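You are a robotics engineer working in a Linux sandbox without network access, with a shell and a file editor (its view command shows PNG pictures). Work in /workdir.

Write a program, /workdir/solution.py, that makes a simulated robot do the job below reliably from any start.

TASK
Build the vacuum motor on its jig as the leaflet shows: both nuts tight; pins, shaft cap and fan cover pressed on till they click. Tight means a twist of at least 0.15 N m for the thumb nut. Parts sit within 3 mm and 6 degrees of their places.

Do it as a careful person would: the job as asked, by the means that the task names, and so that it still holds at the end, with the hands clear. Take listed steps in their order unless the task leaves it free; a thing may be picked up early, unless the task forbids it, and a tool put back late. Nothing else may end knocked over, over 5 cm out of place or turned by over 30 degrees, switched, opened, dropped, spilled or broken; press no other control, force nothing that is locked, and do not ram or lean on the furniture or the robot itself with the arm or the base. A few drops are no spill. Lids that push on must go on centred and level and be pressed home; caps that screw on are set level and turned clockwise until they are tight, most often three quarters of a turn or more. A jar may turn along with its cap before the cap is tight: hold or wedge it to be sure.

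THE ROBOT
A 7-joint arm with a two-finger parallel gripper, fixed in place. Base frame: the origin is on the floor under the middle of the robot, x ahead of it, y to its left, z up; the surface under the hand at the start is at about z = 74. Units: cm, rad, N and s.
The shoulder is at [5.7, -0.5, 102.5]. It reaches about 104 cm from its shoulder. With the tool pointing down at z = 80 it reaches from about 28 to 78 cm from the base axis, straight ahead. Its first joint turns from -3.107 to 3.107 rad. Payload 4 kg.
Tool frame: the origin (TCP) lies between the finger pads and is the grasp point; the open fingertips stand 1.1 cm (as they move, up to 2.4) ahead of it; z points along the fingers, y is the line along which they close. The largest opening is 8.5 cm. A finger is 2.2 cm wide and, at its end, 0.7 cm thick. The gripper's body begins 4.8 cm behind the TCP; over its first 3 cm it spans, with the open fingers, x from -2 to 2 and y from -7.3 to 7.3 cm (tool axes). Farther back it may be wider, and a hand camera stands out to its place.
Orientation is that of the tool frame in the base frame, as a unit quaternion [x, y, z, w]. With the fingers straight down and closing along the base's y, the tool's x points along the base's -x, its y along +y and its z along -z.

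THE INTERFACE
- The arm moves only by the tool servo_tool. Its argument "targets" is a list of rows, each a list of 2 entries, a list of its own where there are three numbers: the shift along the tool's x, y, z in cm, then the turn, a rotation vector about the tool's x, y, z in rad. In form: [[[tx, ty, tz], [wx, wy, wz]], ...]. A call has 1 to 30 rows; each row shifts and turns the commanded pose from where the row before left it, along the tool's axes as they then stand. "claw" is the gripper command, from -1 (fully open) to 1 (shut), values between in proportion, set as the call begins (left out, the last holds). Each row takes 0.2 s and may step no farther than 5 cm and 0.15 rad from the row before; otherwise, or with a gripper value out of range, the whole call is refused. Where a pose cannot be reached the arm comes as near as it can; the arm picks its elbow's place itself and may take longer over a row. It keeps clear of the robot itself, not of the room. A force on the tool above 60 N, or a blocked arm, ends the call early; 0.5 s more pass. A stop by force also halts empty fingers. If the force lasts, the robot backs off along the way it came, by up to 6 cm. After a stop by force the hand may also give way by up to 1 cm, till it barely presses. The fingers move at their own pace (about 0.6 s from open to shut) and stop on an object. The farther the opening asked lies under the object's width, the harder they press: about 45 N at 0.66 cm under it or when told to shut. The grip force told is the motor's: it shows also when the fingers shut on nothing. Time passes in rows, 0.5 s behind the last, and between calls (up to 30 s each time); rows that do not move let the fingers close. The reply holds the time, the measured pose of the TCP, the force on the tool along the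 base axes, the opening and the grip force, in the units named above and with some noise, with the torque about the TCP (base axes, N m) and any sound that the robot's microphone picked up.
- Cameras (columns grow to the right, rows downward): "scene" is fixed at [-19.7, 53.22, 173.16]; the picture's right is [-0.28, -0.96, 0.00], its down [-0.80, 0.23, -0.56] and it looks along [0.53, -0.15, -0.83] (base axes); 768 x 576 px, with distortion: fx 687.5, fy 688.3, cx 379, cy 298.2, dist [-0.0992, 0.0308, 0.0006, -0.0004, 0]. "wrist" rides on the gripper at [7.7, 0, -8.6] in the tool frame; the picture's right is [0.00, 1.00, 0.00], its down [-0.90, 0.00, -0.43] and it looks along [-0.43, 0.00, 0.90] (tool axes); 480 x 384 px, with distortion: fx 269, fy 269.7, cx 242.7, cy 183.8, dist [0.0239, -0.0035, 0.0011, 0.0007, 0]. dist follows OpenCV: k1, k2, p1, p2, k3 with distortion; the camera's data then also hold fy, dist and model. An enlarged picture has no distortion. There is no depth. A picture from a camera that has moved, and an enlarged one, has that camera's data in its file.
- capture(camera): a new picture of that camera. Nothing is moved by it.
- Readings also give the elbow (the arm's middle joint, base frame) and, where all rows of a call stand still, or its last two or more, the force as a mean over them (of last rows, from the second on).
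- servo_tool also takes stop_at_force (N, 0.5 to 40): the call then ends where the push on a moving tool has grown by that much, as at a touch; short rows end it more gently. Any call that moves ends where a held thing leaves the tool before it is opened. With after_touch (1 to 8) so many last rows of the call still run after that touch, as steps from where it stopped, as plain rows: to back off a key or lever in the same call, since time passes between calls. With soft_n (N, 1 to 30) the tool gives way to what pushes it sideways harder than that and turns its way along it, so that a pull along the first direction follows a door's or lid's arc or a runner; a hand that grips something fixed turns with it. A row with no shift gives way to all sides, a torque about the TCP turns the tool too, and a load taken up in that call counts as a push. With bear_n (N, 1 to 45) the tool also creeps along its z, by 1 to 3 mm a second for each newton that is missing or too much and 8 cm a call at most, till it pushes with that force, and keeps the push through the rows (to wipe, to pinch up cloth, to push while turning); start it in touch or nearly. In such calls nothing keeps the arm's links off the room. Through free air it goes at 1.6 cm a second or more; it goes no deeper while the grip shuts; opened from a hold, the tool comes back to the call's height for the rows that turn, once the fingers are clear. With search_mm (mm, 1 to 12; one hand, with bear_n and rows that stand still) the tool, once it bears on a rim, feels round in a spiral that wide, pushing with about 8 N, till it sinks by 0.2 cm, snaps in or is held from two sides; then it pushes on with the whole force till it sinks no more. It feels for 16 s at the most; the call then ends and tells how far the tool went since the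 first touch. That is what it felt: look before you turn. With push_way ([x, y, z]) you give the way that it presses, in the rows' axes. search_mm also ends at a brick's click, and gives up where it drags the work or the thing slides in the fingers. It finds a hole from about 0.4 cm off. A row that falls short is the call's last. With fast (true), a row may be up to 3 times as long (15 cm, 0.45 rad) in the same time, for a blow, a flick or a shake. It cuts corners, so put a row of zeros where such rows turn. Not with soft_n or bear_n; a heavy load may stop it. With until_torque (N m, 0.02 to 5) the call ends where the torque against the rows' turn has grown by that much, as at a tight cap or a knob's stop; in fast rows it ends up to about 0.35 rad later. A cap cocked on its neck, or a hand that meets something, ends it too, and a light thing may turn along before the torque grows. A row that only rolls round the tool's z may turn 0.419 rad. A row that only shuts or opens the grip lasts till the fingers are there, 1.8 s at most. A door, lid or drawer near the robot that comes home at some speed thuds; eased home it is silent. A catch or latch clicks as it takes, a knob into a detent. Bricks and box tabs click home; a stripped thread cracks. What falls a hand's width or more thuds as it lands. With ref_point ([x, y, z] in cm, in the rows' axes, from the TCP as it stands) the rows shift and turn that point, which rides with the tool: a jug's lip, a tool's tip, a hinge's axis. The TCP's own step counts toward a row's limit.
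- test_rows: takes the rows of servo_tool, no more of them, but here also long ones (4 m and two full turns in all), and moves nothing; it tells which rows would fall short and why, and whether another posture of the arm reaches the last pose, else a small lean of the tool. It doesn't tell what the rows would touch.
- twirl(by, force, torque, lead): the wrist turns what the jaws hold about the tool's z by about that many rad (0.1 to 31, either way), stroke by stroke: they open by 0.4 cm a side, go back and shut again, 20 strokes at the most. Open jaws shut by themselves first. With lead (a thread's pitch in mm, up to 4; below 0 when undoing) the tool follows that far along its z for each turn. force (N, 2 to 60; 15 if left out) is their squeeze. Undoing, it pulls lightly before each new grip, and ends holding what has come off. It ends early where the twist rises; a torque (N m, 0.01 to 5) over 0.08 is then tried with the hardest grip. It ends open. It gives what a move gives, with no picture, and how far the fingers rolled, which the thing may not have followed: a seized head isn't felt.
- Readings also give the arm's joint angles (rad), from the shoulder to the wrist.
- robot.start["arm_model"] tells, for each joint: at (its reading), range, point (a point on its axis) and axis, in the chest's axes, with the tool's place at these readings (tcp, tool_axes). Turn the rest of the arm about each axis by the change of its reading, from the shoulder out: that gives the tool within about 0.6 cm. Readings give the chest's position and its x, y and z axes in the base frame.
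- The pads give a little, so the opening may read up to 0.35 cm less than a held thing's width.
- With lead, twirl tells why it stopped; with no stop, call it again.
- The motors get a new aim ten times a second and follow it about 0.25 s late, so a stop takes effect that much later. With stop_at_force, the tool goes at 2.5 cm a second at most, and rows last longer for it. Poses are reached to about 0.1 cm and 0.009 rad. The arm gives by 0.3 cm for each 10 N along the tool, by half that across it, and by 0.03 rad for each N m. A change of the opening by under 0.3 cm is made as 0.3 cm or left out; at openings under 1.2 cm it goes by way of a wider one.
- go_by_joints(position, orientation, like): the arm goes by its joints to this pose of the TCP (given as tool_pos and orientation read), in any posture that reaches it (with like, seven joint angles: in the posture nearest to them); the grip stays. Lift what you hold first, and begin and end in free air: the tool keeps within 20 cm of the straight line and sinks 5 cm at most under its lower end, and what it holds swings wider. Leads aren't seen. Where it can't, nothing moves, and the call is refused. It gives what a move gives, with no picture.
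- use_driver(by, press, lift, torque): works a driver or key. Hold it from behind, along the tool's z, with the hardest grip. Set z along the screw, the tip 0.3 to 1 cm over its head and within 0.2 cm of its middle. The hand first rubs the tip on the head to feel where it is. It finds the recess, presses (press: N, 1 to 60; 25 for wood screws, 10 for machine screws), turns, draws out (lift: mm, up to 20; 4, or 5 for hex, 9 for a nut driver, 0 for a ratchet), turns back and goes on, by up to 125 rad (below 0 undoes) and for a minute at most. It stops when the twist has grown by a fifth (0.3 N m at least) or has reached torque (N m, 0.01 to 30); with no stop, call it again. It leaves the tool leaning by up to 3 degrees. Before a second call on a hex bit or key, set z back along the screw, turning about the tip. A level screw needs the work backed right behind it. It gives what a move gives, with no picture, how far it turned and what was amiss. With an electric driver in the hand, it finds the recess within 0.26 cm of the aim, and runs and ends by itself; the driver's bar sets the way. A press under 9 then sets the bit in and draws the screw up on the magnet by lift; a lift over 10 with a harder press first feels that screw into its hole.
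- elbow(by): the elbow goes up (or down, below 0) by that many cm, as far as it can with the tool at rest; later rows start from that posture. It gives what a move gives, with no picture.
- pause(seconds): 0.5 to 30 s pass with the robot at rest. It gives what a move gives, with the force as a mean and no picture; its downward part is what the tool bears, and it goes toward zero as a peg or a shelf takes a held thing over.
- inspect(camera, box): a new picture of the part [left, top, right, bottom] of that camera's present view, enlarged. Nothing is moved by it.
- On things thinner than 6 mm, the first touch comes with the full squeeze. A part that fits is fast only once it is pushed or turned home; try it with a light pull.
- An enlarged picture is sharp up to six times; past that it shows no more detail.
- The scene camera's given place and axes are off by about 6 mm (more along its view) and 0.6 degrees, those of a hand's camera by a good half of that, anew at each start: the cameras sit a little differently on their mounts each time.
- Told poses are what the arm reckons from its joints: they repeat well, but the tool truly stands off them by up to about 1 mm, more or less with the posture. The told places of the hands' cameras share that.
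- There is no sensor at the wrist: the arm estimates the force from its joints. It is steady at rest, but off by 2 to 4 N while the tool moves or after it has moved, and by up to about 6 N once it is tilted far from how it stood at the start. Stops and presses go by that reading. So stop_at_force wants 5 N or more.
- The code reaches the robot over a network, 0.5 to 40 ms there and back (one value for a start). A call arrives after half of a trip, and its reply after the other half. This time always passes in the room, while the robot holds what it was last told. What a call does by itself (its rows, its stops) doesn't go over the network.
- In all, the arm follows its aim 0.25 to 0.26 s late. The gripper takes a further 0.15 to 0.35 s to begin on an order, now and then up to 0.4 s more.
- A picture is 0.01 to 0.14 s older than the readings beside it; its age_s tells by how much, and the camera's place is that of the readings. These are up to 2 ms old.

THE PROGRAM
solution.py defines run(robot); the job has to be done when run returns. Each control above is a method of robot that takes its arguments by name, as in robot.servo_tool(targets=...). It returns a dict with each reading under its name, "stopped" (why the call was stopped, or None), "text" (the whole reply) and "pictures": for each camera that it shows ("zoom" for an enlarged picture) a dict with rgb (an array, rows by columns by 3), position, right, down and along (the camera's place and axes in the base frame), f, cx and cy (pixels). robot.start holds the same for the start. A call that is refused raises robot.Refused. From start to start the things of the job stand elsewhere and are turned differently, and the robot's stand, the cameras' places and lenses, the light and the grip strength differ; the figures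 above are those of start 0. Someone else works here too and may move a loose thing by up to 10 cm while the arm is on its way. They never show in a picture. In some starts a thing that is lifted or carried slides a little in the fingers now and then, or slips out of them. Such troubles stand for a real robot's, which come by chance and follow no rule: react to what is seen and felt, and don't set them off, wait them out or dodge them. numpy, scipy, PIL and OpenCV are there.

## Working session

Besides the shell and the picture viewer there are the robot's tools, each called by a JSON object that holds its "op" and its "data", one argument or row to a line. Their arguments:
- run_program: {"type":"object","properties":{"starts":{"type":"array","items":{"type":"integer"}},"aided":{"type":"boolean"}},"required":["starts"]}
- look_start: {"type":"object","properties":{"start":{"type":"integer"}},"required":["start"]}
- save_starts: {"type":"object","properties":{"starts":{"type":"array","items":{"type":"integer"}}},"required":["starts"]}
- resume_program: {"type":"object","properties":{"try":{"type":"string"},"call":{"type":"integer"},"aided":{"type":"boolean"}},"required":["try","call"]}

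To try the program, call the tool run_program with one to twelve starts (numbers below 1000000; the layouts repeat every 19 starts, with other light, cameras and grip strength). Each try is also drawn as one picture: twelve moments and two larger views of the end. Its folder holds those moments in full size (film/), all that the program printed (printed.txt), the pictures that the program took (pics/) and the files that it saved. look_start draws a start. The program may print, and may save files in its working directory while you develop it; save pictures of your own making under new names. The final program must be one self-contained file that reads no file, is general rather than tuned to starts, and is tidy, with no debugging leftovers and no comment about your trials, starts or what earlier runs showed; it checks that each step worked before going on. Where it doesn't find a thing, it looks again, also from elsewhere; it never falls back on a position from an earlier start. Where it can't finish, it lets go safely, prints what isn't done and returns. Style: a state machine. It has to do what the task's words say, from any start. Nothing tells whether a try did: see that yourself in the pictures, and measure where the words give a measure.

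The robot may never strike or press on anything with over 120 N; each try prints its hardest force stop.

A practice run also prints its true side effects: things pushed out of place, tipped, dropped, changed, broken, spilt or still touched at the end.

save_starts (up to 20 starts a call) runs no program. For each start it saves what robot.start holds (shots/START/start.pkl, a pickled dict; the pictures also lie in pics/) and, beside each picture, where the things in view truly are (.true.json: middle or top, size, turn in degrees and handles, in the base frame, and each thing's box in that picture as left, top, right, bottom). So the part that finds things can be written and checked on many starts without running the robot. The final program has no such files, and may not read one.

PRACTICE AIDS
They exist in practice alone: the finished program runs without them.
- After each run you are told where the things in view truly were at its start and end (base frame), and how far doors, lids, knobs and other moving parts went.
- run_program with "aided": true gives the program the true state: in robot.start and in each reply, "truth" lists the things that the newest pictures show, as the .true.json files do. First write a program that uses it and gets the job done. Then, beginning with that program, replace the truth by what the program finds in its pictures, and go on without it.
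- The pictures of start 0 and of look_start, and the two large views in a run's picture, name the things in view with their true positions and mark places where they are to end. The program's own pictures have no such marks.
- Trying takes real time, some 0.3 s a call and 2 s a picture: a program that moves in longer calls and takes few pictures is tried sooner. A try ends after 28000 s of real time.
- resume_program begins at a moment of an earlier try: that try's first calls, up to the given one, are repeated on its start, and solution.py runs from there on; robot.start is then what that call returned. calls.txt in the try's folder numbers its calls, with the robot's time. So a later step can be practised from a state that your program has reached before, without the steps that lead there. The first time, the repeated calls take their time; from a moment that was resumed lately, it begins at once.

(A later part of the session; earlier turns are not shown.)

View /tmp/v/f.png

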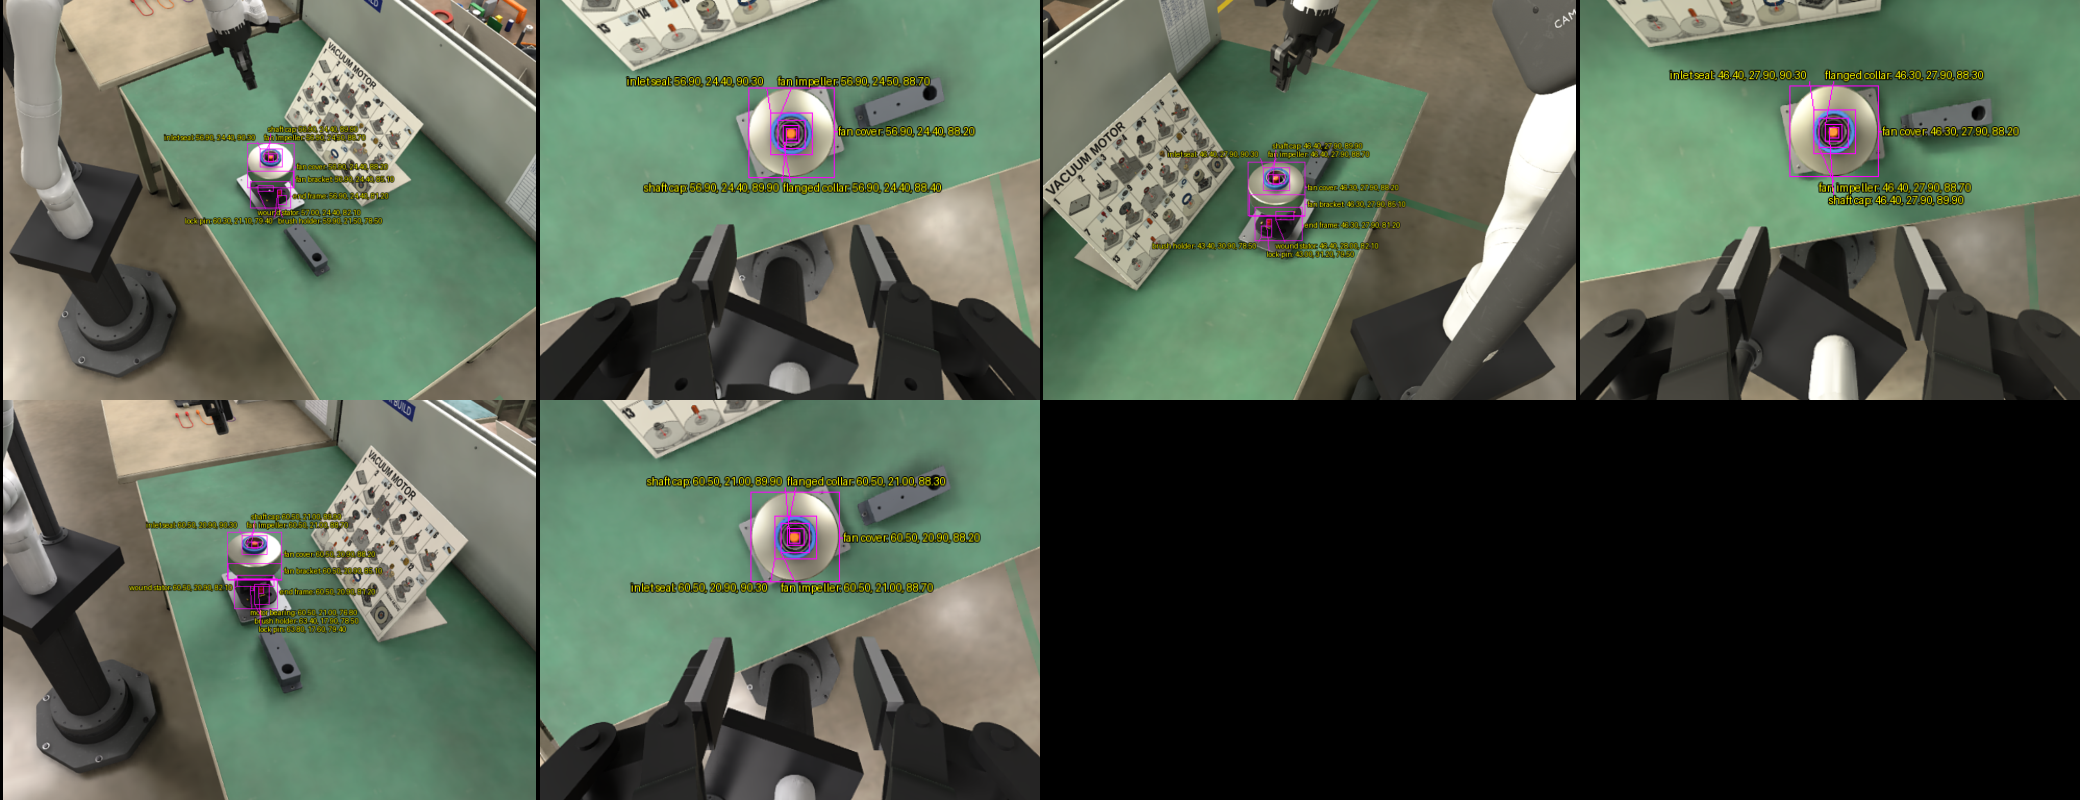

